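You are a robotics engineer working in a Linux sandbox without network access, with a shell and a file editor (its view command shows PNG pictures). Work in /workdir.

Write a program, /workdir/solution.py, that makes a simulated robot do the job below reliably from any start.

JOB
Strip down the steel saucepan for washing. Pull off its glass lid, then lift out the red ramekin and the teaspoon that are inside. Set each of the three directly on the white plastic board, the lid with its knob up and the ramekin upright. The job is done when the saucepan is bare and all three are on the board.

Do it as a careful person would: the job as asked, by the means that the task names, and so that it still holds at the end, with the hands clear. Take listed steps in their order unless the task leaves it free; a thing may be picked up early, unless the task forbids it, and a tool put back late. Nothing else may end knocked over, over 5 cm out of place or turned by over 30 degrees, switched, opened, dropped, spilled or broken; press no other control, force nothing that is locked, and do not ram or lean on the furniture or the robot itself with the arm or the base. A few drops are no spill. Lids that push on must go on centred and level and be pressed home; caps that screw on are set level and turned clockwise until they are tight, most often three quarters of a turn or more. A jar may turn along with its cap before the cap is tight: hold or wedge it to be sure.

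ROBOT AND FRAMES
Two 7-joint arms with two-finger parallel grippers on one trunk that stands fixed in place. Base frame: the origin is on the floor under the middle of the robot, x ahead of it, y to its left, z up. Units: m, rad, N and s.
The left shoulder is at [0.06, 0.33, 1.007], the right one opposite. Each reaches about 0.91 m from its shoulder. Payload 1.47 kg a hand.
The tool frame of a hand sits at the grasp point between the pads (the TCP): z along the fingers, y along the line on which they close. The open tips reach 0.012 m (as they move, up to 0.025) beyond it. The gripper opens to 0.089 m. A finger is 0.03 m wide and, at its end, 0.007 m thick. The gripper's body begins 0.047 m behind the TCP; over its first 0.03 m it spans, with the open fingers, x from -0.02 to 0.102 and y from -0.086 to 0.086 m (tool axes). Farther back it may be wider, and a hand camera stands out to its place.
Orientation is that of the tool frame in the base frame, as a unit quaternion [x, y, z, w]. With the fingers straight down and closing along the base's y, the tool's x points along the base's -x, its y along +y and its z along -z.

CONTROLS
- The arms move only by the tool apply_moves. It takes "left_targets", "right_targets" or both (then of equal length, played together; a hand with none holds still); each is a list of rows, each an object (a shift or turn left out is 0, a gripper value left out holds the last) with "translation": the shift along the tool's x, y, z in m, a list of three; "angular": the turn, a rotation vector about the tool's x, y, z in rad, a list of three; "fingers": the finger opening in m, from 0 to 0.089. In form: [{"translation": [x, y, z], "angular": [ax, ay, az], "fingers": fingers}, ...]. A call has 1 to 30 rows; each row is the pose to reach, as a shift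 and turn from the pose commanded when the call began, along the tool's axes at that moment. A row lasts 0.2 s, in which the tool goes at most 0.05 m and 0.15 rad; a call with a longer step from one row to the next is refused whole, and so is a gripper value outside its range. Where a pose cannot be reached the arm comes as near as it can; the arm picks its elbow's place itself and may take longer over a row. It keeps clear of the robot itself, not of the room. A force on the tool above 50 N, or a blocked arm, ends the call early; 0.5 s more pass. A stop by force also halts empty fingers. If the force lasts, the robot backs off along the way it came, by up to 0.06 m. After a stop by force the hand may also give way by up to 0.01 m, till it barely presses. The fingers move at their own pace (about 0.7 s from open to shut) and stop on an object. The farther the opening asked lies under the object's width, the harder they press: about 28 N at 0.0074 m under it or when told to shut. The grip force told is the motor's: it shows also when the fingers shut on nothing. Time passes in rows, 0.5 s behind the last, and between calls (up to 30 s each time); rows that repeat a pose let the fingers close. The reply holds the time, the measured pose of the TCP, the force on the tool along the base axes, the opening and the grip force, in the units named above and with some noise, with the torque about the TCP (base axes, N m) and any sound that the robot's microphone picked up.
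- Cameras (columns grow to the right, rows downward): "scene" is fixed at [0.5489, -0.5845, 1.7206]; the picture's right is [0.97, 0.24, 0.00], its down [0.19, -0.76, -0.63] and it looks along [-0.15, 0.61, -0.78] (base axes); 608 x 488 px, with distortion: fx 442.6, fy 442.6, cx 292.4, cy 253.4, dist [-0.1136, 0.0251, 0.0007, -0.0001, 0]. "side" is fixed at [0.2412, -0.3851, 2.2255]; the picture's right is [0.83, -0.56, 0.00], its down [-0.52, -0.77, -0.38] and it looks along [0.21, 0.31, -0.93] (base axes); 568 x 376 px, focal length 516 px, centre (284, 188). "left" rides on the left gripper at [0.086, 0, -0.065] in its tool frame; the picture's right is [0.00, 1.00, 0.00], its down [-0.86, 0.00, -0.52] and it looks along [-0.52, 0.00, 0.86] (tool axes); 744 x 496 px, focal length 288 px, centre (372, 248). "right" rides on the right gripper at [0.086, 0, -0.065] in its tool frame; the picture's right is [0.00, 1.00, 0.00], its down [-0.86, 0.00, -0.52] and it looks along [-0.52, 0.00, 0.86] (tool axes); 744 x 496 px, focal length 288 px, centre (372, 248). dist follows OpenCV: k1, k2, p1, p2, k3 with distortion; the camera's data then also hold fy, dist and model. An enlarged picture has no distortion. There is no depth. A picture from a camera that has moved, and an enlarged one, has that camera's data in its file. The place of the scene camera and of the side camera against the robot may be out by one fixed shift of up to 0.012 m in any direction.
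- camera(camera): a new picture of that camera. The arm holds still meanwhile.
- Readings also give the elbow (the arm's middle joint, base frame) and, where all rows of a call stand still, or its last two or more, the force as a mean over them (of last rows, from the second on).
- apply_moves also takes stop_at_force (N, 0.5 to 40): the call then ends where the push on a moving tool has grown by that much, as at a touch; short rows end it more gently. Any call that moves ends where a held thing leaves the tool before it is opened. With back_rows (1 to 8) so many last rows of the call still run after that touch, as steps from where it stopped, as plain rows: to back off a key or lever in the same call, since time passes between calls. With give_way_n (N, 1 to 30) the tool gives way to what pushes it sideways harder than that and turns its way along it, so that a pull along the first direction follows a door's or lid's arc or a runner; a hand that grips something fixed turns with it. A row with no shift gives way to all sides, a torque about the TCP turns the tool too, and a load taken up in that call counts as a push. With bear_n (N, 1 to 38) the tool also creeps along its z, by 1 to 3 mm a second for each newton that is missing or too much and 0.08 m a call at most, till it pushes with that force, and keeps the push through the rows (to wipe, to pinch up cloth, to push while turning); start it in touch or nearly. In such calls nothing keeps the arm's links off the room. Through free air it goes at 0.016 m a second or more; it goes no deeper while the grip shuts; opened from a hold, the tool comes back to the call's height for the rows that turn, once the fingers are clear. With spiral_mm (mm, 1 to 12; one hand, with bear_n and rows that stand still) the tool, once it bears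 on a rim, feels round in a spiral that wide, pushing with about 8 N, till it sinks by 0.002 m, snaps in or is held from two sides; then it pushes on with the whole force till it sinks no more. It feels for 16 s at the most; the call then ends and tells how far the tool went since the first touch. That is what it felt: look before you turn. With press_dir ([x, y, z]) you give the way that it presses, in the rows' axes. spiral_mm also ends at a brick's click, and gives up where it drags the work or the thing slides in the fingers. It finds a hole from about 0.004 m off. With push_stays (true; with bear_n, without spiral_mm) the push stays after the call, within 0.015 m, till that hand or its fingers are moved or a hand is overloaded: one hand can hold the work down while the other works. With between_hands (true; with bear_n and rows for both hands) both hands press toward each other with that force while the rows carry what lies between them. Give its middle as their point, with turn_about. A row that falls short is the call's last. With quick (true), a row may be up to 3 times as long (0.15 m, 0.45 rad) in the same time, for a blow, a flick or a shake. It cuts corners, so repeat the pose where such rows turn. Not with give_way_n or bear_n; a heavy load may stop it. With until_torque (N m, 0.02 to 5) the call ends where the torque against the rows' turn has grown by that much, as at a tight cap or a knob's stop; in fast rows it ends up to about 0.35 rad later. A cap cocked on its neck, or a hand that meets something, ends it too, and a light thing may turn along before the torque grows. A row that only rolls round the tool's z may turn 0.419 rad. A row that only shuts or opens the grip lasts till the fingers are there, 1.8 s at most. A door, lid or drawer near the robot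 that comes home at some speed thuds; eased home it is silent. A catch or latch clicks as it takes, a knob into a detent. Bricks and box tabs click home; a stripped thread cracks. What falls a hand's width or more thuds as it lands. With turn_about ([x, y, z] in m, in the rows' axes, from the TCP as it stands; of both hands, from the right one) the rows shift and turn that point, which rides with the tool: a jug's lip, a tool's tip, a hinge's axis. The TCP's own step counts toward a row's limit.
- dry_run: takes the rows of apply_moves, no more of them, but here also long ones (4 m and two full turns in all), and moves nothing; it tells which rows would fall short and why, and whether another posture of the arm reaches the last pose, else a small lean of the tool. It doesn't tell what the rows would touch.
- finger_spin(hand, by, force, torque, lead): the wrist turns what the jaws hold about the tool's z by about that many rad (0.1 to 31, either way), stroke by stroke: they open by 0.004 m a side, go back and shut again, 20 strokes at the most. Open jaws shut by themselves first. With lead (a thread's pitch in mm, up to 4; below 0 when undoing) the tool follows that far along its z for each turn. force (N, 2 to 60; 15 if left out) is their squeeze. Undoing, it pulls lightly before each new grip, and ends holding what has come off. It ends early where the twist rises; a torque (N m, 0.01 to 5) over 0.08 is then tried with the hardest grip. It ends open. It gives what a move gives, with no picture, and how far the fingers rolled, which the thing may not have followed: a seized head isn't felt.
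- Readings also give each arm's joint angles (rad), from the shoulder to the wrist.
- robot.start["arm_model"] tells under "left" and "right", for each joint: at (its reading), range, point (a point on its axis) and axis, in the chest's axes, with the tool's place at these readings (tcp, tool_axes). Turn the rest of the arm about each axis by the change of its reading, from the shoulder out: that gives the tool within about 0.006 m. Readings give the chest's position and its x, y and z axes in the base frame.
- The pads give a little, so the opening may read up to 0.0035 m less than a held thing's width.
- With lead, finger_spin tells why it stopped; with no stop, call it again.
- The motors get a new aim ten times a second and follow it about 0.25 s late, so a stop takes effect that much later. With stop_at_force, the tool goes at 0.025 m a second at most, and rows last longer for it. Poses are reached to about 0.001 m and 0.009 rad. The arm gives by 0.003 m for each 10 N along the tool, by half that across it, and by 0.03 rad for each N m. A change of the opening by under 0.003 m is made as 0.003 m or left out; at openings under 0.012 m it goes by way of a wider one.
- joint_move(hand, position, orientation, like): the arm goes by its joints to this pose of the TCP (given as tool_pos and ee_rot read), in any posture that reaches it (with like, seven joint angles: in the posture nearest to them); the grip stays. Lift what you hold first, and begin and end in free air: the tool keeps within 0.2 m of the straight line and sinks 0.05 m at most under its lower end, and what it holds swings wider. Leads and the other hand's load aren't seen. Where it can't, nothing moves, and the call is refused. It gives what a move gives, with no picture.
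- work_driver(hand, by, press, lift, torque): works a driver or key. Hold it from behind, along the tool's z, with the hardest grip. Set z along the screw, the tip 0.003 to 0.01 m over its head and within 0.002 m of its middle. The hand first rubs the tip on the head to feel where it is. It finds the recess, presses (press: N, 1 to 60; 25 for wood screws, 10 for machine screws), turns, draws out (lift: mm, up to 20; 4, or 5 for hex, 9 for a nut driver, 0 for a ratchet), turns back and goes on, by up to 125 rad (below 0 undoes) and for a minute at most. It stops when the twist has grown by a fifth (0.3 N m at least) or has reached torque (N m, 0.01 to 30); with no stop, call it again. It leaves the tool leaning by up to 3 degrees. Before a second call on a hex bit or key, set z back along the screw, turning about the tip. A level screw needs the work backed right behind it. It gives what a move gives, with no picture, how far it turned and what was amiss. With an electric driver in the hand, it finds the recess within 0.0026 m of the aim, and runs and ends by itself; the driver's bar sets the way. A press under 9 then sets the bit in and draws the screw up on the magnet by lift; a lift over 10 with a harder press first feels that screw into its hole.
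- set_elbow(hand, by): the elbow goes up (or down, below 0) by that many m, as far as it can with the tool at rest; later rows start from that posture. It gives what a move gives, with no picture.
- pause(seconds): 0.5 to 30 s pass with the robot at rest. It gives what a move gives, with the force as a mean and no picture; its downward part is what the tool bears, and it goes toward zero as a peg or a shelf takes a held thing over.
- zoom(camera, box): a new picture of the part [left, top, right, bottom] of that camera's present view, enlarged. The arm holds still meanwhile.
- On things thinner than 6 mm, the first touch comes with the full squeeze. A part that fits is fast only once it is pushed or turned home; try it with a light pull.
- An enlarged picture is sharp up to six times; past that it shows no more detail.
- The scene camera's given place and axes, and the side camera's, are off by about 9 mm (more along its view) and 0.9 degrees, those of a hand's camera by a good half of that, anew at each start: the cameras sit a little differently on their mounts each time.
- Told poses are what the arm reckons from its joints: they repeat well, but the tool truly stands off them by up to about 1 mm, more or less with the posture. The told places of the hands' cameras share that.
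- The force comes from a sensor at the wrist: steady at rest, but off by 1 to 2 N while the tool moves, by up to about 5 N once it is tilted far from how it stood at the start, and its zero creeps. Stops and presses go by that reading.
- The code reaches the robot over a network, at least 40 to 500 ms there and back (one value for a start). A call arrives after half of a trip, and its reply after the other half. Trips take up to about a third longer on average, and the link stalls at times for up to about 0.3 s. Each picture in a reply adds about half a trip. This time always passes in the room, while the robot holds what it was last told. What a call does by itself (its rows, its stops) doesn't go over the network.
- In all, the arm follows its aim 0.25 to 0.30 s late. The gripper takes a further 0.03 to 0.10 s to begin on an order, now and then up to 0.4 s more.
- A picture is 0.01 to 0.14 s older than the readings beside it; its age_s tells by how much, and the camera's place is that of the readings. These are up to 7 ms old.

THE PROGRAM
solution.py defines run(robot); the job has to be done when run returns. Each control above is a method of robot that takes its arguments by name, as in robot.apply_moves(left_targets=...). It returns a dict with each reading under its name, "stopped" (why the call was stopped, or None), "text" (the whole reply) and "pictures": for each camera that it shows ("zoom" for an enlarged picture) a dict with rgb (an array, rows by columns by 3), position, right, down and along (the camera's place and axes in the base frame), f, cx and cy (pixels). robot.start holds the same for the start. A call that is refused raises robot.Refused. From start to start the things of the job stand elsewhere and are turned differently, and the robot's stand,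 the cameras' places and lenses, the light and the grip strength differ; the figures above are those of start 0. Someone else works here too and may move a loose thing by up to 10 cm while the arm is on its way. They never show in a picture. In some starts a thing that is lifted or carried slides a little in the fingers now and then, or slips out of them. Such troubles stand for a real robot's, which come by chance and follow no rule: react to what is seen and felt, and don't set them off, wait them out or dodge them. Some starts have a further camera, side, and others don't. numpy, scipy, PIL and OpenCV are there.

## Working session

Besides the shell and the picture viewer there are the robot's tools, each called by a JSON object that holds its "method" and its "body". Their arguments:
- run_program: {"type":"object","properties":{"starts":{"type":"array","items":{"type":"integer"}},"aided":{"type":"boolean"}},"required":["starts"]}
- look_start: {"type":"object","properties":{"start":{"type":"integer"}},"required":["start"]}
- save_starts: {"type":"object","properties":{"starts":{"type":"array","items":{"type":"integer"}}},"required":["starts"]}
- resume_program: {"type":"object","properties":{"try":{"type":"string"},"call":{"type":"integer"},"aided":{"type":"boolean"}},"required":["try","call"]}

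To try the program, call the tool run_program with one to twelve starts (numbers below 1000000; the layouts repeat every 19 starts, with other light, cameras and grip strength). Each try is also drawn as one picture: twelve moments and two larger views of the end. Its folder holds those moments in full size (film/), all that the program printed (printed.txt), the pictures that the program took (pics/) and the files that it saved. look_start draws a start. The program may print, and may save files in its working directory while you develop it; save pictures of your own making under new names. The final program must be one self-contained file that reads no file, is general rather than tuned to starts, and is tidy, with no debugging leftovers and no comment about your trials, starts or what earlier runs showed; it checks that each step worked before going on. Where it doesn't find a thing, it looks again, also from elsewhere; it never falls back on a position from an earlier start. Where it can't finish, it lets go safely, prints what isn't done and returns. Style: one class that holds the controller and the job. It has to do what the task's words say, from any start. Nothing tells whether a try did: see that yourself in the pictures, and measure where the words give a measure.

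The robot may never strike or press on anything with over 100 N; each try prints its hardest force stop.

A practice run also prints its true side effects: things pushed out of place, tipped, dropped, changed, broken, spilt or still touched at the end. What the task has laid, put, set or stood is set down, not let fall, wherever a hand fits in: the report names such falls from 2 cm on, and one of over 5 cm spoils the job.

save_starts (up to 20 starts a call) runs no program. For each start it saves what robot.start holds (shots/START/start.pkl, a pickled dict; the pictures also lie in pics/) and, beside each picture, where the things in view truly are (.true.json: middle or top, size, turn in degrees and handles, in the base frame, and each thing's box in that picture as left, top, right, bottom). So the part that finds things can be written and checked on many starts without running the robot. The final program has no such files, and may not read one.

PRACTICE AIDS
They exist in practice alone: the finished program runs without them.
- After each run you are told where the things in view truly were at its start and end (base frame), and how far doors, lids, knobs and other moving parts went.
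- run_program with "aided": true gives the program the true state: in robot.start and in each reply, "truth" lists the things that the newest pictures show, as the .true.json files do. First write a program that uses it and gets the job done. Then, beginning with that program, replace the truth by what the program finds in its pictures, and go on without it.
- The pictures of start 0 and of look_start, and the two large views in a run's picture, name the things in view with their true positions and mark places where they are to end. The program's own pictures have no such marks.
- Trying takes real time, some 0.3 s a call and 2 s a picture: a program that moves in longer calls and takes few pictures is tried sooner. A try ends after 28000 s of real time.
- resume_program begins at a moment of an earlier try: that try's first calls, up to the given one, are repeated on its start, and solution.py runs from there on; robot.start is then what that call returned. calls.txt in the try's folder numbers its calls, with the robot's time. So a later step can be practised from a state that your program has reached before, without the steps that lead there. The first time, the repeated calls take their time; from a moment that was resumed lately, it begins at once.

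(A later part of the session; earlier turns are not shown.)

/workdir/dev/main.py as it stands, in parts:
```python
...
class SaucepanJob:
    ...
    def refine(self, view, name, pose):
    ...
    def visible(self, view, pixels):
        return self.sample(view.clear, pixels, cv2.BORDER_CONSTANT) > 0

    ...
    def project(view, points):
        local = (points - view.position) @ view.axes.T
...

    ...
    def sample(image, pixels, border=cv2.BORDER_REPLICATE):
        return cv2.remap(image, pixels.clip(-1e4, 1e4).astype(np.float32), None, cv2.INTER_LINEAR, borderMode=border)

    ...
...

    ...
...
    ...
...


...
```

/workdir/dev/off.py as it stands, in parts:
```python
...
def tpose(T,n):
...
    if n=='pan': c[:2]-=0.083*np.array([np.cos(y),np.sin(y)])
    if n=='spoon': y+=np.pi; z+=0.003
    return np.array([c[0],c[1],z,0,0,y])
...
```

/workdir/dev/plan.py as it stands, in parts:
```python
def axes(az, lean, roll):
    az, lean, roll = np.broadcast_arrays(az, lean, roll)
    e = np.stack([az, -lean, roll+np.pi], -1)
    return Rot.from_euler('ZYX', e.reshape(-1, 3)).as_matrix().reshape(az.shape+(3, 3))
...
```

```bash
            self.mounts[self.arm] = SimpleNamespace(place=(CAMERA_PLACE - pose[:3]) @ turn, axes=CAMERA_AXES @ turn, match=match)

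    @staticmethod
    def view_of(picture):
        rgb, focal = picture["rgb"].astype(np.float32), np.array([picture["f"], picture.get("fy", picture["f"])])
        centre = np.array([picture["cx"], picture["cy"]]) - 0.5
        if picture.get("dist") is not None:
            lens = np.array([[focal[0], 0, centre[0]], [0, focal[1], centre[1]], [0, 0, 1]])
            rgb = cv2.undistort(rgb, lens, np.array(picture["dist"], float))
        return SimpleNamespace(
            rgb=rgb, grey=rgb.mean(2), red=255 * (rgb[..., 0] - rgb[..., 1]) / (rgb[..., 0] + rgb[..., 1] + 40),
            position=np.array(picture["position"]), axes=np.array([picture[key] for key in ("right", "down", "along")]),
            focal=focal, centre=centre, clear=np.ones(rgb.shape[:2], np.uint8))

    def search(self, view, model, base, centre, radius, turns):
        """Best score and pose of a level outline within a radius, by the directions of edges as seen from above."""
        cell = model.cell
        size = int(max(np.linalg.norm(edge.points[:, :2], axis=1).max() for edge in model.edges) / cell) + 2
        spans = np.ceil(np.broadcast_to(radius, 2) / cell).astype(int) + size
        x, y = np.meshgrid(*[middle + cell * np.arange(-span, span + 1) for middle, span in zip(centre, spans)])
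        blur = max(0.7, 0.4 * cell * view.focal[0] / np.linalg.norm(view.position - [*centre, base]))
        image = cv2.GaussianBlur(getattr(view, model.channel), (0, 0), blur)
        scores = np.zeros((len(turns), len(x) - 2 * size, len(x[0]) - 2 * size), np.float32)
        for edge in model.edges:
            pixels = self.project(view, np.dstack([x, y, np.full_like(x, base + edge.points[:, 2].mean())]))
            gy, gx = np.gradient(cv2.GaussianBlur(self.sample(image, pixels), (0, 0), 0.7))
            power = 1 if edge.signed else 2
            field = ((gx + 1j * gy) / np.sqrt(gx * gx + gy * gy + 9) * self.visible(view, pixels)) ** power
            field = np.dstack([field.real, field.imag]).astype(np.float32)
            responses = []
            for turn in turns[:1] if edge.round else turns:
                normals = ((edge.tangents[:, 1] - 1j * edge.tangents[:, 0]) * np.exp(1j * turn)) ** power
                cells = np.round(self.placed(edge.points, np.array([0, 0, 0, 0, 0, turn])) / cell).astype(int) + size
                stamp = np.zeros((2 * size + 1, 2 * size + 1, 2), np.float32)
                np.add.at(stamp, (cells[:, 1], cells[:, 0]), np.c_[normals.real, normals.imag] / len(cells))
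                responses.append(cv2.matchTemplate(field, stamp, cv2.TM_CCORR))
            scores += np.array(responses) / len(model.edges)
        turn, row, column = np.unravel_index(scores.argmax(), scores.shape)
        return scores.max(), np.array([x[0, column + size], y[row + size, 0], base, 0, 0, turns[turn]])

    def fit(self, view, model, pose, slack, reaches=(5, 3, 2, 2)):
        """Slides an outline onto the picture's edges; slack is the spread allowed to each value of the pose.

        Returns the pose and the share of the worst part of the outline that lies on an edge.
        """
        points, tangents = np.vstack([edge.points for edge in model.edges]), np.vstack([edge.tangents for edge in model.edges])
        parts = np.concatenate([np.full(len(edge.points), index) for index, edge in enumerate(model.edges)])
        signed = np.array([edge.signed for edge in model.edges])[parts]
        image = cv2.GaussianBlur(getattr(view, model.channel), (0, 0), 0.8)
        first, slack = pose, np.array(slack, float)
        for reach in reaches:
            pixels = self.project(view, self.placed(points, pose))
            along, across = self.directions(view, self.placed(points, pose), tangents @ self.turn_of(pose).T)
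            steps = np.arange(-reach, reach + 0.01, 0.25)
            probes = pixels[:, None] + steps[:, None] * across[:, None]
            slope = sum(self.sample(image, probes + (k * along + 0.75 * across)[:, None])
                        - self.sample(image, probes + (k * along - 0.75 * across)[:, None]) for k in (-1.5, 0, 1.5)) / 4.5
            slope = np.where(signed[:, None], slope, np.abs(slope))
            peak = (slope * np.exp(-0.5 * (steps / (1.5 * reach)) ** 2)).argmax(1)
            offset, strength = steps[peak], slope[np.arange(len(peak)), peak].clip(0)
            seen = self.visible(view, probes).all(1)
            trust = seen * strength ** 2 / (strength ** 2 + 9)
            jacobian = np.stack([((self.project(view, self.placed(points, pose + 1e-3 * change)) - pixels) * across).sum(1) * 1e3
                                 for change in np.diag(slack)], 1)
            drift, step = (pose - first) / np.maximum(slack, 1e-9), np.zeros(6)
            for width in (reach, reach / 2, max(1.0, reach / 4), max(0.8, reach / 6)):
                weighted = jacobian.T * trust / (1 + ((offset - jacobian @ step) / width) ** 2) ** 2
                step = np.linalg.solve(weighted @ jacobian + np.eye(6), weighted @ offset - drift)
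            pose = pose + step * slack
        good = trust * (np.abs(offset - jacobian @ step) < 1.3)
        return pose, (np.bincount(parts, good) / np.maximum(np.bincount(parts, seen), 0.3 * np.bincount(parts))).min()

    def directions(self, view, points, tangents):
        """Unit vectors in the picture along an outline and out of it."""
        along = self.project(view, points + 1e-4 * tangents) - self.project(view, points)
        along /= np.linalg.norm(along, axis=1)[:, None] + 1e-9
        return along, along[:, ::-1] * [-1, 1]

    def hide(self, view, points):
        hull = cv2.convexHull(self.project(view, points).clip(-5000, 5000).astype(np.int32))
        cv2.fillConvexPoly(view.clear, hull, 0)
        cv2.polylines(view.clear, [hull], True, 0, 9)

    def visible(self, view, pixels):
        return self.sample(view.clear, pixels, cv2.BORDER_CONSTANT) > 0

    @staticmethod
    def project(view, points):
        local = (points - view.position) @ view.axes.T
        return local[..., :2] / np.maximum(local[..., 2:], 1e-3) * view.focal + view.centre

    @staticmethod
    def sample(image, pixels, border=cv2.BORDER_REPLICATE):
        return cv2.remap(image, pixels.clip(-1e4, 1e4).astype(np.float32), None, cv2.INTER_LINEAR, borderMode=border)

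    # ---- Moving

    def look(self, spot, height):
        """Aims the hand's camera at a spot of the counter from as nearly above it as the arm allows."""
        heading = self.bearing(self.arm, spot)
        for back in np.arange(0.03, 0.7, 0.02):
            if self.held is None:
                axes = self.axes_of(np.array([heading, CAMERA_TILT + 0.6 * np.arctan2(back - 0.03, height), 0]))
            else:
                axes = self.axes_of(np.array([heading, *self.attitude_of(self.tool()[1])[1:]]))
            tcp = np.r_[spot - back * np.array([np.cos(heading), np.sin(heading)]), COUNTER + height] - axes @ CAMERA_PLACE
            if self.reach(self.arm, tcp, axes) > 0.02:
                break
        if self.held is None:
            self.travel(self.arm, tcp, axes)
            if self.opening() < OPEN - 0.002:
                self.grip(OPEN)
        else:
            self.move(tcp, axes, step=0.025)
        return self.snap()

    def park(self, arm):
        side = np.sign(SHOULDERS[arm][1])
        self.travel(arm, SHOULDERS[arm] + [0.27, 0.25 * side, 0.24], self.axes_of(np.array([0.0, CAMERA_TILT, 0.0])))

    def travel(self, arm, tcp, axes):
        """Takes an empty hand through free air, ending with the elbow up and the wrist unwound."""
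        side = np.sign(SHOULDERS[arm][1])
        posture = [-side * self.bearing(arm, tcp), 0.0, 0.0, 1.9, 0.0, 1.0, side * self.wrist_turn(arm, tcp, axes)]
        try:
            self.state = self.robot.joint_move(hand=arm, position=tcp.tolist(), like=[float(angle) for angle in posture],
                                               orientation=Rotation.from_matrix(axes).as_quat().tolist())
        except self.robot.Refused:
            self.move(tcp, axes, arm=arm)

    def withdraw(self):
        """Takes the empty hand straight up out of its work, then up and back to travelling height."""
        tcp = self.tool()[0]
        if tcp[2] < TRAVEL_HEIGHT - 0.03:
            self.move([*tcp[:2], max(HOVER_HEIGHT, tcp[2] + 0.03)], step=0.02)
            self.move([*(tcp + 0.08 * (SHOULDERS[self.arm] - tcp))[:2], TRAVEL_HEIGHT])

    def lower(self, tcp, axes=None, step=0.005):
        """Goes toward a point until the hand touches something, and returns where it came to rest."""
        for _ in range(3):
            before = self.tool()[0]
            self.move(tcp, axes, step=step, stop_at_force=3.5)
            if not self.state["stopped"] or np.linalg.norm(self.tool()[0] - before) < 0.004 or self.opening() < EMPTY:
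                break
        return self.tool()[0]

    def move(self, tcp, axes=None, fingers=None, step=0.04, arm=None, **options):
        """Moves the tool along a straight line, never turning the wrist through its stop; True once it is there."""
        arm, tcp = arm or self.arm, np.array(tcp, float)
        start, start_axes = self.tool(arm)
        axes = start_axes if axes is None else axes
        attitude = self.attitude_of(start_axes)
        change = self.attitude_of(axes) - attitude
        change[0] = (self.wrist_turn(arm, tcp, axes) + self.bearing(arm, tcp)
                     - self.wrist_turn(arm, start, start_axes) - self.bearing(arm, start))
        count = int(max(np.linalg.norm(tcp - start) / step, np.linalg.norm(change) / 0.1)) + 1
        shares = np.arange(1, count + 1) / count
        for chunk in np.split(shares, range(30, count, 30)):
            here, frame = self.tool(arm)
            rows = [{"translation": ((start + share * (tcp - start) - here) @ frame).tolist(),
                     "angular": Rotation.from_matrix(frame.T @ self.axes_of(attitude + share * change)).as_rotvec().tolist(),
                     **({} if fingers is None else {"fingers": fingers})} for share in chunk]
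            self.state = self.robot.apply_moves(**{f"{arm}_targets": rows}, **options)
            here, frame = self.tool(arm)
            if self.state["stopped"] or np.linalg.norm(start + chunk[-1] * (tcp - start) - here) > 0.012:
                return False
        return Rotation.from_matrix(frame.T @ axes).magnitude() < 0.06

    def grip(self, opening):
        self.state = self.robot.apply_moves(**{f"{self.arm}_targets": [{"fingers": opening}] * 3})

    def opening(self):
        return self.state[f"{self.arm}_grip_width"]

    def tool(self, arm=None):
        arm = arm or self.arm
        return np.array(self.state[f"{arm}_tool_pos"]), Rotation.from_quat(self.state[f"{arm}_ee_rot"]).as_matrix()

    # ---- Geometry

    def tool_at(self, pose, grasp):
        """The tool's place and axes for a grasp, which is given in the frame of a thing at this pose."""
        turn = self.turn_of(pose)
        return pose[..., :3] + (turn @ grasp.tcp[..., None])[..., 0], turn @ grasp.axes

    def grasp_now(self, name, pose):
        tcp, axes = self.tool()
        return SimpleNamespace(name=name, tcp=self.local(tcp, pose), axes=self.turn_of(pose).T @ axes)

    def held_pose(self):
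        tcp, axes = self.tool()
        turn = axes @ self.held.axes.T
        return np.r_[tcp - turn @ self.held.tcp, Rotation.from_matrix(turn).as_euler("xyz")]

    def discs(self, name, pose):
        """The upright discs [x, y, top, radius] that cover a thing at one pose or at many."""
        discs = self.models[name].discs
        tops = self.placed(discs[:, :3], pose)
        return np.concatenate([tops, np.broadcast_to(discs[:, 3:], tops.shape[:-1] + (1,))], -1)

    def shell(self, name, pose):
        """Points whose hull holds the thing."""
        return self.placed(np.vstack([self.oval(radius, radius, z, 16, x).points
                                      for x, _, top, radius in self.models[name].discs for z in (0, top)]), pose)

    @staticmethod
    def gaps(discs, others):
        offsets = discs[..., :, None, :] - others[..., None, :, :]
        return np.hypot(offsets[..., 0], offsets[..., 1]) - discs[..., :, None, 3] - others[..., None, :, 3]

    def placed(self, points, pose):
        turned = points @ np.swapaxes(self.turn_of(pose), -1, -2)
        return turned + (pose[:3] if pose.ndim == 1 else pose[:, None, :3])

    def local(self, points, pose):
        return (points - pose[:3]) @ self.turn_of(pose)

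    @staticmethod
    def turn_of(pose):
        return Rotation.from_euler("xyz", pose[..., 3:]).as_matrix()

    @staticmethod
    def axes_of(attitude):
        return Rotation.from_euler("ZYX", attitude * [1, -1, 1]).as_matrix() * [1, -1, -1]

    @staticmethod
    def attitude_of(axes):
        return Rotation.from_matrix(axes * [1, -1, -1]).as_euler("ZYX") * [1, -1, 1]

    # ---- Models of the things

    def describe_things(self):
        """Outline, search settings, covering discs and way of grasping of each thing, in its own frame.

        A grasp is [lean, roll, shift]; the shift runs along a lengthwise thing, or out to the wall of a round one.
        """
        sides = [[(-0.175, 0.13), (0.175, 0.13)], [(0.19, 0.115), (0.19, -0.115)],
                 [(0.175, -0.13), (-0.175, -0.13)], [(-0.19, -0.115), (-0.19, 0.115)]]
        return {
            "board": SimpleNamespace(
                edges=[self.lines([[(*a, 0.011), (*b, 0.011)] for a, b in sides], 0.008, signed=True)], channel="grey",
                cell=0.004, turns=np.radians(np.arange(0, 180, 3)), bases=[COUNTER], slack=[0.02, 0.02, 0, 0, 0, 0.1],
                least=0.55, sure=0.75, look_height=0.37),
            "pan": SimpleNamespace(
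                edges=[self.oval(0.0885, 0.0885, 0.092, 90),
                       self.lines([[(0.13, 0.009 * side, 0.088), (0.24, 0.011 * side, 0.092)] for side in (-1, 1)], 0.004)],
                channel="grey", cell=0.004, turns=np.radians(np.arange(0, 360, 4)), bases=[COUNTER],
                slack=[0.01, 0.01, 0, 0, 0, 0.1], least=0.3, sure=0.5, look_height=0.35,
                discs=np.array([(0, 0, PAN_TOP - COUNTER, PAN_OUTSIDE)] + [(x, 0, 0.097, 0.016) for x in np.arange(0.1, 0.25, 0.02)])),
            "lid": SimpleNamespace(
                edges=[self.oval(0.0895, 0.0895, 0.012, 90), self.oval(0.0203, 0.0203, 0.055, 48, signed=True)], channel="grey",
                cell=0.002, turns=np.zeros(1), bases=[LID_SEAT, COUNTER + 0.045, PAN_FLOOR], slack=[0.01, 0.01, 0.01, 0.05, 0.05, 0],
                least=0.35, sure=0.5, look_height=0.35, discs=np.array([(0, 0, 0.035, 0.09), (0, 0, 0.059, 0.022)]),
                lengthwise=False, grasp=np.array([0.66, 0, 0]), grasp_spread=np.array([0.04, 0, 0]), grasp_height=0.052,
                grasp_depth=0.011, opening=0.07, widths=(0.02, 0.05), last_look=0.035, touch_down=False),
            "ramekin": SimpleNamespace(
                edges=[self.oval(0.0425, 0.0425, 0.046, 72, signed=True)], channel="red",
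                cell=0.0012, turns=np.zeros(1), bases=[PAN_FLOOR], slack=[0.01, 0.01, 0.01, 0.03, 0.03, 0],
                least=0.6, sure=0.75, look_height=0.32, discs=np.array([(0, 0, 0.046, 0.045)]),
                lengthwise=False, grasp=np.array([0.31, 0, 0.04]), grasp_spread=np.array([0.06, 0.15, 0]), grasp_height=0.028,
                grasp_depth=FINGERTIP, opening=0.02, widths=(0.003, 0.016), last_look=0.035, touch_down=False),
            "spoon": SimpleNamespace(
                edges=[self.lines([[(-0.018, 0.0026 * side, 0.008), (0.066, 0.0046 * side, 0.008)] for side in (-1, 1)], 0.003),
                       self.oval(0.024, 0.0145, 0.009, 40, x=-0.046)], channel="grey",
                cell=0.0015, turns=np.radians(np.arange(0, 360, 4)), bases=[PAN_FLOOR], slack=[0.01, 0.01, 0, 0, 0, 0.1],
                least=0.3, sure=0.4, look_height=0.32,
                discs=np.array([(-0.047, 0, 0.015, 0.022), (-0.01, 0, 0.012, 0.01), (0.025, 0, 0.012, 0.01), (0.062, 0, 0.012, 0.008)]),
                lengthwise=True, grasp=np.array([0.38, 0, 0.018]), grasp_spread=np.array([0.2, 0.35, 0.028]), grasp_height=0.008,
                grasp_depth=FINGERTIP, opening=0.022, widths=(0.0015, 0.015), last_look=0.025, touch_down=True)}

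    @staticmethod
    def lines(ends, spacing, signed=False):
        """Points along straight edges. A signed edge is one whose sides differ in a known way."""
        points, tangents = [], []
        for a, b in np.array(ends, float):
            count = max(2, round(np.linalg.norm(b - a) / spacing))
            points += list(a + (b - a) * (np.arange(count)[:, None] + 0.5) / count)
            tangents += [(b - a) / np.linalg.norm(b - a)] * count
        return SimpleNamespace(points=np.array(points), tangents=np.array(tangents), signed=signed, round=False)

    @staticmethod
    def oval(rx, ry, z, count, x=0.0, signed=False):
        angles = np.linspace(0, 2 * np.pi, count, endpoint=False)
        tangents = np.c_[-rx * np.sin(angles), ry * np.cos(angles), np.zeros(count)]
        return SimpleNamespace(points=np.c_[x + rx * np.cos(angles), ry * np.sin(angles), np.full(count, z)],
                               tangents=tangents / np.linalg.norm(tangents, axis=1)[:, None], signed=signed, round=rx == ry and x == 0)


def run(robot):
    SaucepanJob(robot).run()
E
cat > dev/off.py <<'E'
import sys,pickle,time,glob; sys.path.insert(0,'/workdir/dev')
from main import *
np.set_printoptions(precision=1,suppress=True,linewidth=220)
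TN={'lid':'saucepan lid','ramekin':'ramekin','spoon':'teaspoon','board':'plastic board','pan':'saucepan'}
def tpose(T,n):
    t=T[TN[n]]; c=np.array(t['centre']); y=np.radians(t['yaw'] or 0); z=t['foot_top_z'][0]
    if n=='pan': c[:2]-=0.083*np.array([np.cos(y),np.sin(y)])
    if n=='spoon': y+=np.pi; z+=0.003
    return np.array([c[0],c[1],z,0,0,y])
class Fake:
    class Refused(Exception): pass
    def __init__(s,start): s.start=start; s.pic=None
    def camera(s,camera): return {'pictures':{camera:s.pic}}
def job_for(st):
    s=pickle.load(open(f'/workdir/shots/{st}/start.pkl','rb')); r=Fake(s); j=SaucepanJob(r); r.pic=s['pictures']['left']; j.snap(); return j
def view_for(j,d):
    j.state=d['read']; j.robot.pic=d['pic']; return j.snap()
E
cat > /tmp/t2.py <<'E'
exec(open('/workdir/dev/off.py').read())
E={}
for st in (2,3,4,5,6,15):
    j=job_for(st)
    for f in sorted(glob.glob(f'runs/006_start{st}/[01]*.pkl')):
        tag=f.split('/')[-1][3:-4]
        names={'board':['board'],'lid_look':['lid','pan'],'lid_hover':['lid','pan'],'ramekin_look':['pan','ramekin','spoon','-lid'],'ramekin_hover':['pan','ramekin'],'spoon_look':['pan','spoon','-ramekin','-lid'],'spoon_hover':['pan','spoon'],
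          'lid_placed':['-spoon','-ramekin','lid'],'ramekin_placed':['-spoon','-pan'],'spoon_placed':['board','lid','ramekin','spoon']}.get(tag,[])
        d=pickle.load(open(f,'rb'))
        if not names: continue
        v=view_for(j,d)
        for n in ('pan','board'):
            if TN[n] in d['truth']: j.poses[n]=tpose(d['truth'],n)
        for n in names:
            neg=n[0]=='-'; n=n.strip('-'); tp=tpose(d['truth'],n); t=time.time(); m=j.models[n]
            c=(v.position+v.axes[2]*0.3)[:2] if neg else tp[:2]+0.01
            res=[j.search(v,m,b,c,0.2,m.turns) for b in m.bases]
            k=int(np.argmax([j.refine(v,n,r[1])[1] for r in res])); p,mt=j.refine(v,n,res[k][1])
            per={'board':np.pi,'spoon':2*np.pi,'pan':2*np.pi}.get(n)
            dy=np.degrees((p[5]-tp[5]+per/2)%per-per/2) if per else 0
            E.setdefault((tag,'-'*neg+n),[]).append(np.r_[(p-tp)[:3]*1000,dy,np.degrees(np.hypot(*p[3:5])),res[k][0]*100,mt*100,(time.time()-t)*1000])
for k,e in E.items():
    e=np.array(e)
    if k[1][0]=='-': print(str(k).ljust(30),'score',e[:,5],'match',e[:,6])
    else: print(str(k).ljust(30),len(e),'mean',e.mean(0)[:5],'sd',e.std(0)[:4],'min',e.min(0)[5:7],'ms',int(e[:,7].mean()))
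E
python3 /tmp/t2.py
```

```text
('board', 'board')             6 mean [-0.6  0.8  0.   0.2  0. ] sd [1.2 0.8 0.  0.5] min [88.5 82. ] ms 206
('lid_look', 'lid')            6 mean [-1.1 -0.4 -1.7  0.   0. ] sd [0.9 0.5 0.5 0. ] min [78.7 79.9] ms 82
('lid_look', 'pan')            6 mean [-2.1  1.8  0.  -0.2  0. ] sd [3.2 3.7 0.  2. ] min [69.4 38.1] ms 336
('lid_hover', 'lid')           6 mean [-0.9 -0.1 -1.1  0.   0. ] sd [0.8 0.6 0.2 0. ] min [69.8 89.5] ms 87
('lid_hover', 'pan')           6 mean [-0.7 -1.7  0.   0.8  0. ] sd [3.3 4.3 0.  1.3] min [59.4 26.4] ms 326
('lid_placed', '-spoon')       score [52.5 54.5 54.9 52.6 52.1 50. ] match [43.2 34.8 33.1 44.7 39.8 20.8]
('lid_placed', '-ramekin')     score [29.8 24.5 24.4 30.8 22.6 29.2] match [10.5 23.  25.5 20.2 14.6 21.9]
('lid_placed', 'lid')          6 mean [-1.6  1.8 -0.2  0.   1.4] sd [1.8 1.6 5.6 0. ] min [66.3 64. ] ms 83
('ramekin_look', 'pan')        6 mean [-0.3 -0.   0.   0.4  0. ] sd [3.5 2.1 0.  2.4] min [68.3 27.5] ms 325
('ramekin_look', 'ramekin')    6 mean [-0.9 -0.1  0.7  0.   0. ] sd [0.8 0.9 0.4 0. ] min [96.2 96. ] ms 26
('ramekin_look', 'spoon')      6 mean [ 12.6 -97.3  -2.5  30.7   0. ] sd [ 13.8  94.2   2.5 121.4] min [60.7 34.2] ms 1427
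('ramekin_look', '-lid')       score [50.8 46.3 46.7 43.5 48.7 46.7] match [36.2 39.2 33.6 30.  38.7 37.8]
('ramekin_hover', 'pan')       6 mean [-94.9  53.6   0.  -51.6   0. ] sd [80.1 73.7  0.  55.2] min [43.2  0. ] ms 341
('ramekin_hover', 'ramekin')   6 mean [0.7 0.9 0.5 0.  0. ] sd [0.7 0.8 0.1 0. ] min [97.3 97.2] ms 29
('ramekin_placed', '-spoon')   score [59.7 50.1 63.3 57.6 52.5] match [40.7 40.4 33.6 41.6 32.4]
('ramekin_placed', '-pan')     score [53.4 54.  51.2 52.2 51.1] match [26.3 28.  24.4 22.2 31. ]
('spoon_look', 'pan')          7 mean [-6.5  1.5  0.   0.9  0. ] sd [4.  1.7 0.  1. ] min [69.1 33.9] ms 329
('spoon_look', 'spoon')        7 mean [ -1.7 -27.6  -0.6  26.3   0. ] sd [ 2.7 64.6  1.4 56.6] min [64.3 44.5] ms 1418
('spoon_look', '-ramekin')     score [26.6 29.2 27.6 27.4 25.  26.9 29.7] match [17.9 24.1 19.9 20.8 14.8 16.6 16.9]
('spoon_look', '-lid')         score [52.8 54.8 46.1 51.9 40.3 45.7 49.1] match [28.6 34.8 27.8 35.7 28.2 30.4 28.6]
('spoon_hover', 'pan')         7 mean [-53.3  53.3   0.  -99.5   0. ] sd [23.2 23.6  0.  11.9] min [48.5 12. ] ms 330
('spoon_hover', 'spoon')       7 mean [-2.  -2.3  0.1  0.9  0. ] sd [0.5 1.5 0.3 0.9] min [65.5 53.4] ms 1328
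('spoon_placed', 'board')      5 mean [-0.7  0.2  0.   0.1  0. ] sd [1.5 1.4 0.  0.5] min [62.2 67.6] ms 187
('spoon_placed', 'lid')        5 mean [-2.5  8.1  0.8  0.   0. ] sd [ 3.4  9.9 13.8  0. ] min [48.1 32.6] ms 78
('spoon_placed', 'ramekin')    5 mean [-0.9  0.7 -1.5  0.   0. ] sd [0.7 0.9 1.7 0. ] min [91.8 93. ] ms 28
('spoon_placed', 'spoon')      5 mean [-1.4  2.1  0.7  1.9  0. ] sd [2.1 1.7 0.4 0.9] min [64.7 47.1] ms 1431
```

```bash
cd /workdir && cat > /tmp/t3.py <<'E'
exec(open('/workdir/dev/off.py').read())
rows=[];H=[]
for st in (2,3,4,5,6,15):
    j=job_for(st); ims=[]
    for tag in ('spoon_look','spoon_hover','spoon_placed'):
        fs=sorted(glob.glob(f'runs/006_start{st}/*{tag}.pkl'))
        if not fs: ims.append(np.zeros((120,400,3),np.uint8)); continue
        d=pickle.load(open(fs[0],'rb')); v=view_for(j,d)
        for n in ('pan','board'): j.poses[n]=tpose(d['truth'],n)
        p,m=j.refine(v,'spoon',tpose(d['truth'],'spoon'))
        x,y=np.meshgrid(np.arange(-200,200)*0.00045,np.arange(-60,60)*0.00045)
        im=j.sample(v.rgb,j.project(v,j.placed(np.dstack([x,y,0*x+0.008]),p))).astype(np.uint8)[:,:,::-1].copy()
        for e in j.models['spoon'].edges:
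            for q in e.points[::2]: im[int(round(q[1]/0.00045+60)),int(round(q[0]/0.00045+200))]=(0,255,0)
        ims.append(im)
    d=pickle.load(open(sorted(glob.glob(f'runs/006_start{st}/*spoon_look.pkl'))[0],'rb')); v=view_for(j,d); p=tpose(d['truth'],'pan')
    x,y=np.meshgrid(np.arange(0,400)*0.0005+0.07,np.arange(-60,60)*0.0005)
    im=j.sample(v.rgb,j.project(v,j.placed(np.dstack([x,y,0*x+0.09]),p))).astype(np.uint8)[:,:,::-1].copy()
    for q in j.models['pan'].edges[1].points: im[int(round(q[1]/0.0005+60)),int(round((q[0]-0.07)/0.0005))]=(0,255,0)
    rows.append(np.hstack(ims+[im]))
cv2.imwrite('/tmp/s.png',np.vstack(rows))
E
python3 /tmp/t3.py
```

```text
Traceback (most recent call last):
  File "/tmp/t3.py", line 16, in <module>
    d=pickle.load(open(sorted(glob.glob(f'runs/006_start{st}/*spoon_look.pkl'))[0],'rb')); v=view_for(j,d); p=tpose(d['truth'],'pan')
                       ~~~~~~~~~~~~~~~~~~~~~~~~~~~~~~~~~~~~~~~~~~~~~~~~~~~~~~~~^^^
IndexError: list index out of range
```

View /tmp/s.png

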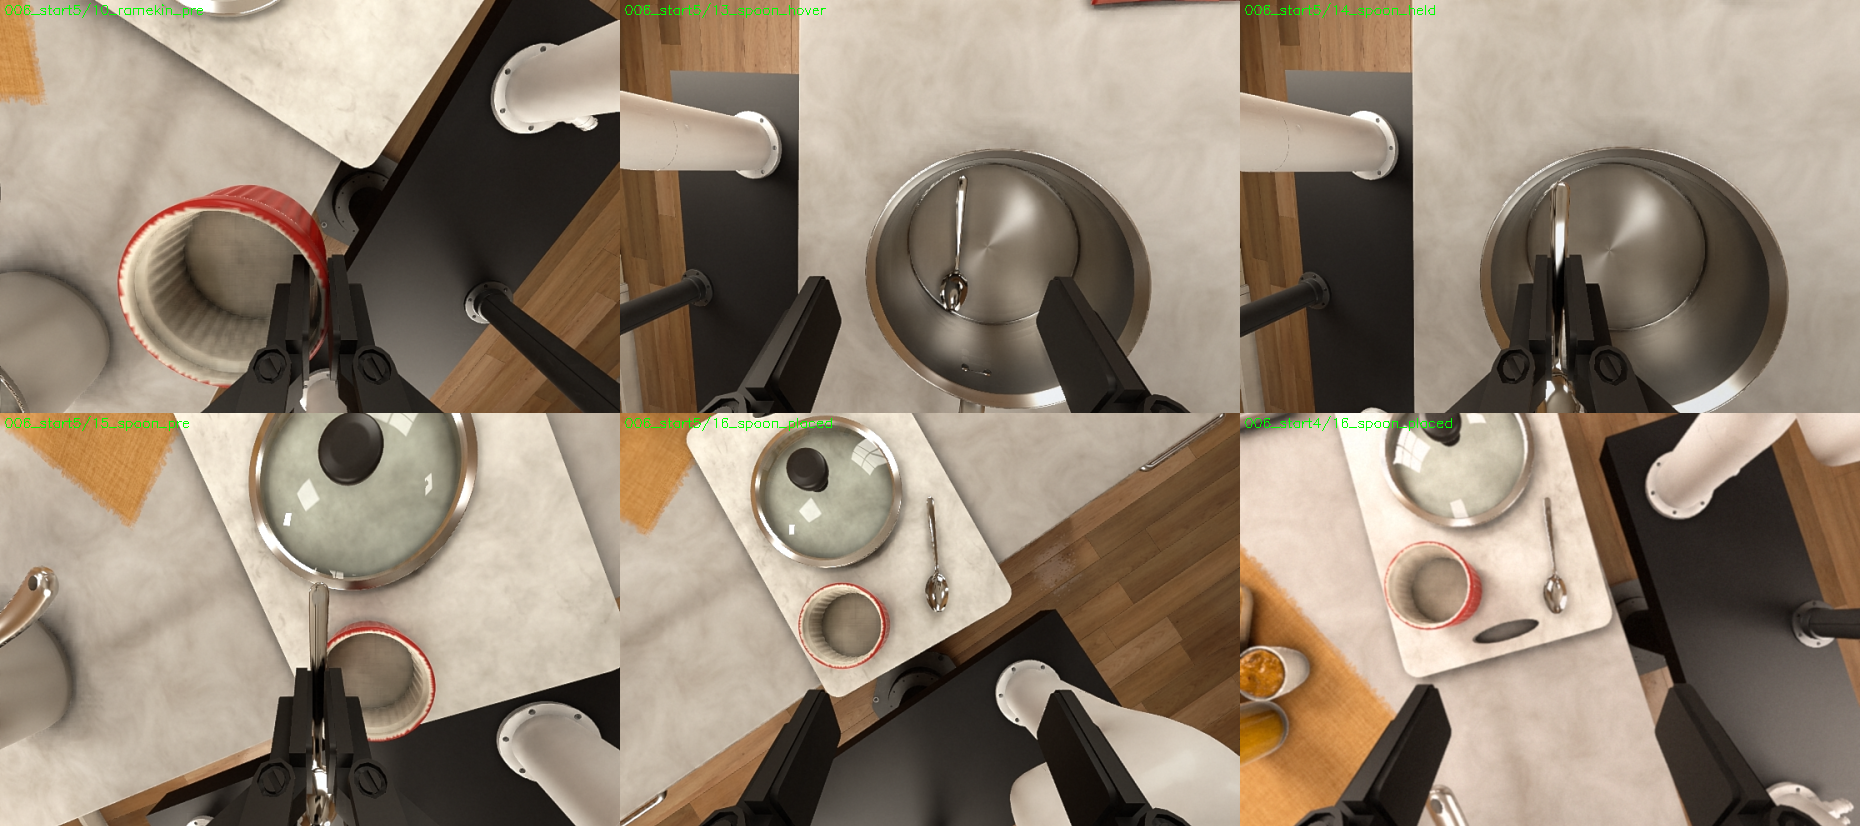

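```bash
cd /workdir && sed -i 's/(2,3,4,5,6,15)/(2,3,4,5,6)/' /tmp/t3.py && rm /tmp/s.png && python3 /tmp/t3.py
```

```text
(no output)
```

View /tmp/s.png

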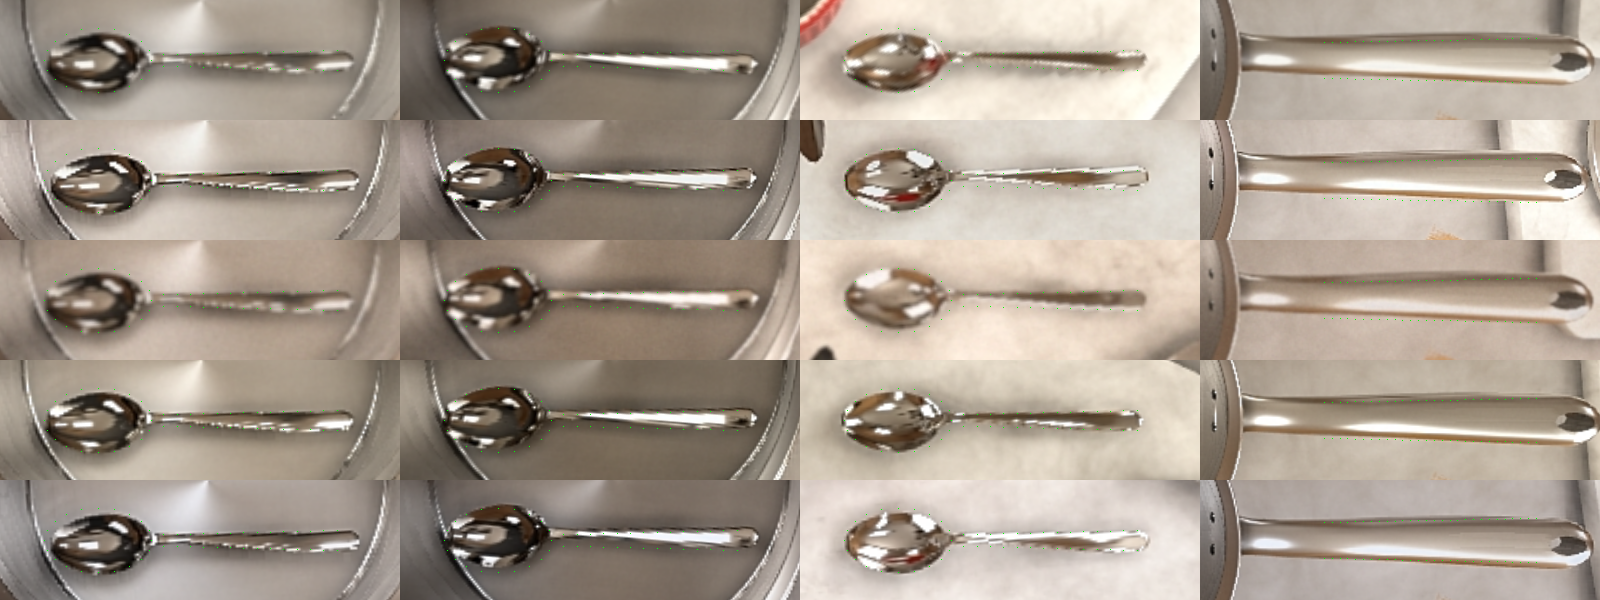

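```bash
cd /workdir && df -h . | tail -1; ls runs/006_start5/pics | head -8; cat > /tmp/t5.py <<'E'
exec(open('/workdir/dev/off.py').read())
D=[]
for st in (2,3,4,5,6,15):
    j=job_for(st)
    for f in sorted(glob.glob(f'runs/006_start{st}/[01]*.pkl')):
        tag=f.split('/')[-1][3:-4]
        if tag in ('board','ramekin_look','spoon_look','spoon_hover','spoon_placed','ramekin_placed','lid_placed'):
            d=pickle.load(open(f,'rb')); D.append((st,tag,view_for(j,d),tpose(d['truth'],'spoon') if 'teaspoon' in d['truth'] else np.zeros(6)))
cell=0.0015; size=56
def stamp(pts,turn,w=None):
    c=np.round(j.placed(pts,np.array([0,0,0,0,0,turn]))/cell).astype(int)+size
    s=np.zeros((2*size+1,2*size+1),np.float32); np.add.at(s,(c[:,1],c[:,0]),1/len(c)); return s
bowl=np.vstack([j.oval(0.021*k,0.012*k,0.009,int(40*k),x=-0.046).points for k in (1,0.6)])
stem=j.lines([[(-0.018,0.001*s,0.008),(0.066,0.003*s,0.008)] for s in (-1,1)],0.003).points
quiet=[j.lines([[(-0.012,0.011*s,0.008),(0.06,0.013*s,0.008)]],0.003).points for s in (-1,1)]
qb=j.oval(0.031,0.022,0.009,40,x=-0.046).points
turns=np.radians(np.arange(0,360,4))
R={}
for st,tag,v,tp in D:
    c=(v.position+v.axes[2]*0.3)[:2]; sp=int(0.2/cell)+size
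    x,y=np.meshgrid(*[m+cell*np.arange(-sp,sp+1) for m in c]); z=(0.9115 if 'placed' in tag else 0.905)+0.008
    px=j.project(v,np.dstack([x,y,0*x+z])); I=cv2.GaussianBlur(j.sample(cv2.GaussianBlur(v.grey,(0,0),0.7),px),(0,0),0.7); vis=j.visible(v,px)
    gy,gx=np.gradient(I); g2=gx*gx+gy*gy
    X,Y=x[size:-size,size:-size],y[size:-size,size:-size]; near=np.hypot(X-tp[0],Y-tp[1])<0.008; far=np.hypot(X-tp[0],Y-tp[1])>0.06
    has=tag not in ('board','ramekin_placed','lid_placed')
    for k in (5,9):
        B=(g2/(g2+k*k)*vis).astype(np.float32); Q=np.where(vis,B,0.3).astype(np.float32)
        S={n:[] for n in 'abc'}
        for t in turns:
            m=lambda F,p: cv2.matchTemplate(F,stamp(p,t),cv2.TM_CCORR)
            b,s,q1,q2,q3=m(B,bowl),m(B,stem),m(Q,quiet[0]),m(Q,quiet[1]),m(Q,qb)
            S['a'].append((b+s)/2-(q1+q2+q3)/3); S['b'].append(np.minimum(b-q3,s-np.maximum(q1,q2))); S['c'].append(np.minimum(b-0.5*q3,s-(q1+q2)/2))
        for n in S:
            A=np.array(S[n]); ok=np.abs((turns-tp[5]+np.pi)%(2*np.pi)-np.pi)<0.15
            tr=A[ok][:,near].max() if has and near.any() else np.nan
            R.setdefault((k,n),{}).setdefault(tag,[]).append((tr*100,100*max(A[:,far].max(),A[~np.convolve(np.r_[ok,ok,ok],np.ones(9),'same')[90:180].astype(bool)].max())))
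for k in R:
    print(k,' | '.join('%s %.0f/%.0f'%(t[:11],np.min(np.array(e)[:,0]),np.max(np.array(e)[:,1])) for t,e in R[k].items()))
E
time python3 /tmp/t5.py
```

```text
/dev/vda        252G  2.1G   80G   3% /
000_left.json
000_left.png
000_right.json
000_right.png
000_scene.json
000_scene.png
000_side.json
000_side.png
(5, 'a') board nan/60 | lid_placed nan/58 | ramekin_loo 37/57 | ramekin_pla nan/60 | spoon_look 30/55 | spoon_hover 38/59 | spoon_place 42/60
(5, 'b') board nan/39 | lid_placed nan/36 | ramekin_loo 28/42 | ramekin_pla nan/43 | spoon_look 15/40 | spoon_hover 30/39 | spoon_place 36/37
(5, 'c') board nan/47 | lid_placed nan/47 | ramekin_loo 42/55 | ramekin_pla nan/51 | spoon_look 26/55 | spoon_hover 42/50 | spoon_place 46/54
(9, 'a') board nan/54 | lid_placed nan/52 | ramekin_loo 38/54 | ramekin_pla nan/57 | spoon_look 28/50 | spoon_hover 36/51 | spoon_place 51/57
(9, 'b') board nan/32 | lid_placed nan/34 | ramekin_loo 32/36 | ramekin_pla nan/38 | spoon_look 12/38 | spoon_hover 29/32 | spoon_place 43/36
(9, 'c') board nan/42 | lid_placed nan/41 | ramekin_loo 43/45 | ramekin_pla nan/45 | spoon_look 20/48 | spoon_hover 38/40 | spoon_place 56/45
real	0m51.114s
user	0m50.787s
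sys	0m0.542s
```

```bash
cd /workdir && cat > /tmp/t5.py <<'E'
exec(open('/workdir/dev/off.py').read())
D=[]
for st in (2,3,4,5,6,15):
    j=job_for(st)
    for f in sorted(glob.glob(f'runs/006_start{st}/[01]*.pkl')):
        tag=f.split('/')[-1][3:-4]
        if tag in ('board','ramekin_look','spoon_look','spoon_hover','spoon_placed','ramekin_placed','lid_placed'):
            d=pickle.load(open(f,'rb')); D.append((st,tag,view_for(j,d),tpose(d['truth'],'spoon') if 'teaspoon' in d['truth'] else np.zeros(6)))
cell=0.0015; size=56
def stamp(pts,turn,w=None):
    c=np.round(j.placed(pts,np.array([0,0,0,0,0,turn]))/cell).astype(int)+size
    s=np.zeros((2*size+1,2*size+1),np.float32); np.add.at(s,(c[:,1],c[:,0]),1/len(c)); return s
bowl=np.vstack([j.oval(0.021*k,0.012*k,0.009,int(40*k),x=-0.046).points for k in (1,0.6)])
stem=j.lines([[(-0.018,0.001*s,0.008),(0.066,0.003*s,0.008)] for s in (-1,1)],0.003).points
quiet=np.vstack([j.lines([[(-0.012,0.012*s,0.008),(0.06,0.014*s,0.008)] for s in (-1,1)],0.003).points])
qb=j.oval(0.033,0.023,0.009,40,x=-0.046).points
turns=np.radians(np.arange(0,360,4))
R={};ims=[]
for st,tag,v,tp in D:
    c=(v.position+v.axes[2]*0.3)[:2]; sp=int(0.15/cell)+size
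    x,y=np.meshgrid(*[m+cell*np.arange(-sp,sp+1) for m in c]); z=(0.9115 if 'placed' in tag else 0.905)+0.008
    px=j.project(v,np.dstack([x,y,0*x+z])); I=j.sample(v.grey,px); vis=j.visible(v,px)
    M=cv2.medianBlur(I.astype(np.uint8),21).astype(np.float32); dv=np.abs(I-M)/(M+20); 
    X,Y=x[size:-size,size:-size],y[size:-size,size:-size]; near=np.hypot(X-tp[0],Y-tp[1])<0.008; far=np.hypot(X-tp[0],Y-tp[1])>0.06
    has=tag not in ('board','ramekin_placed','lid_placed')
    for k in (0.08,0.15):
        B=(dv**2/(dv**2+k*k)*vis).astype(np.float32); Q=np.where(vis,B,0.3).astype(np.float32)
        S={n:[] for n in 'abc'}
        for t in turns:
            m=lambda F,p: cv2.matchTemplate(F,stamp(p,t),cv2.TM_CCORR)
            b,s,q1,q3=m(B,bowl),m(B,stem),m(Q,quiet),m(Q,qb)
            S['a'].append((b+s-q1-q3)/2); S['b'].append(np.minimum(b-q3,s-q1)); S['c'].append(np.minimum(b,s)-(q1+q3)/2)
        for n in S:
            A=np.array(S[n]); ok=np.abs((turns-tp[5]+np.pi)%(2*np.pi)-np.pi)<0.15
            tr=A[ok][:,near].max() if has and near.any() else np.nan
            F=np.where(far[None]|(np.abs((turns-tp[5]+np.pi)%(2*np.pi)-np.pi)>0.5)[:,None,None],A,-1)
            R.setdefault((k,n),{}).setdefault(tag,[]).append((tr*100,100*F.max()))
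            if k==0.08 and n=='b' and st in (3,4) and tag in ('spoon_look','spoon_hover','spoon_placed','ramekin_placed','board'):
                im=cv2.cvtColor((B*255).astype(np.uint8),cv2.COLOR_GRAY2BGR); a,r,cc=np.unravel_index(F.argmax(),F.shape)
                for q in j.placed(np.vstack([bowl,stem]),np.array([0,0,0,0,0,turns[a]]))/cell: im[int(q[1])+r+size,int(q[0])+cc+size]=(0,0,255)
                ims.append(im)
for k in R:
    print(k,' | '.join('%s %.0f/%.0f'%(t[:11],np.min(np.array(e)[:,0]),np.max(np.array(e)[:,1])) for t,e in R[k].items()))
cv2.imwrite('/tmp/s.png',np.vstack([np.hstack(ims[:5]),np.hstack(ims[-5:])]))
E
time python3 /tmp/t5.py
```

```text
(0.08, 'a') board nan/61 | lid_placed nan/58 | ramekin_loo 42/50 | ramekin_pla nan/65 | spoon_look 54/52 | spoon_hover 52/56 | spoon_place 68/67
(0.08, 'b') board nan/50 | lid_placed nan/49 | ramekin_loo 40/42 | ramekin_pla nan/54 | spoon_look 49/39 | spoon_hover 50/54 | spoon_place 65/55
(0.08, 'c') board nan/54 | lid_placed nan/48 | ramekin_loo 40/47 | ramekin_pla nan/59 | spoon_look 52/44 | spoon_hover 45/51 | spoon_place 65/62
(0.15, 'a') board nan/58 | lid_placed nan/60 | ramekin_loo 39/44 | ramekin_pla nan/62 | spoon_look 49/47 | spoon_hover 47/51 | spoon_place 59/69
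(0.15, 'b') board nan/48 | lid_placed nan/52 | ramekin_loo 37/38 | ramekin_pla nan/49 | spoon_look 41/34 | spoon_hover 44/47 | spoon_place 53/54
(0.15, 'c') board nan/52 | lid_placed nan/53 | ramekin_loo 37/38 | ramekin_pla nan/54 | spoon_look 43/36 | spoon_hover 37/41 | spoon_place 53/62
real	0m35.372s
user	0m35.210s
sys	0m0.360s
```

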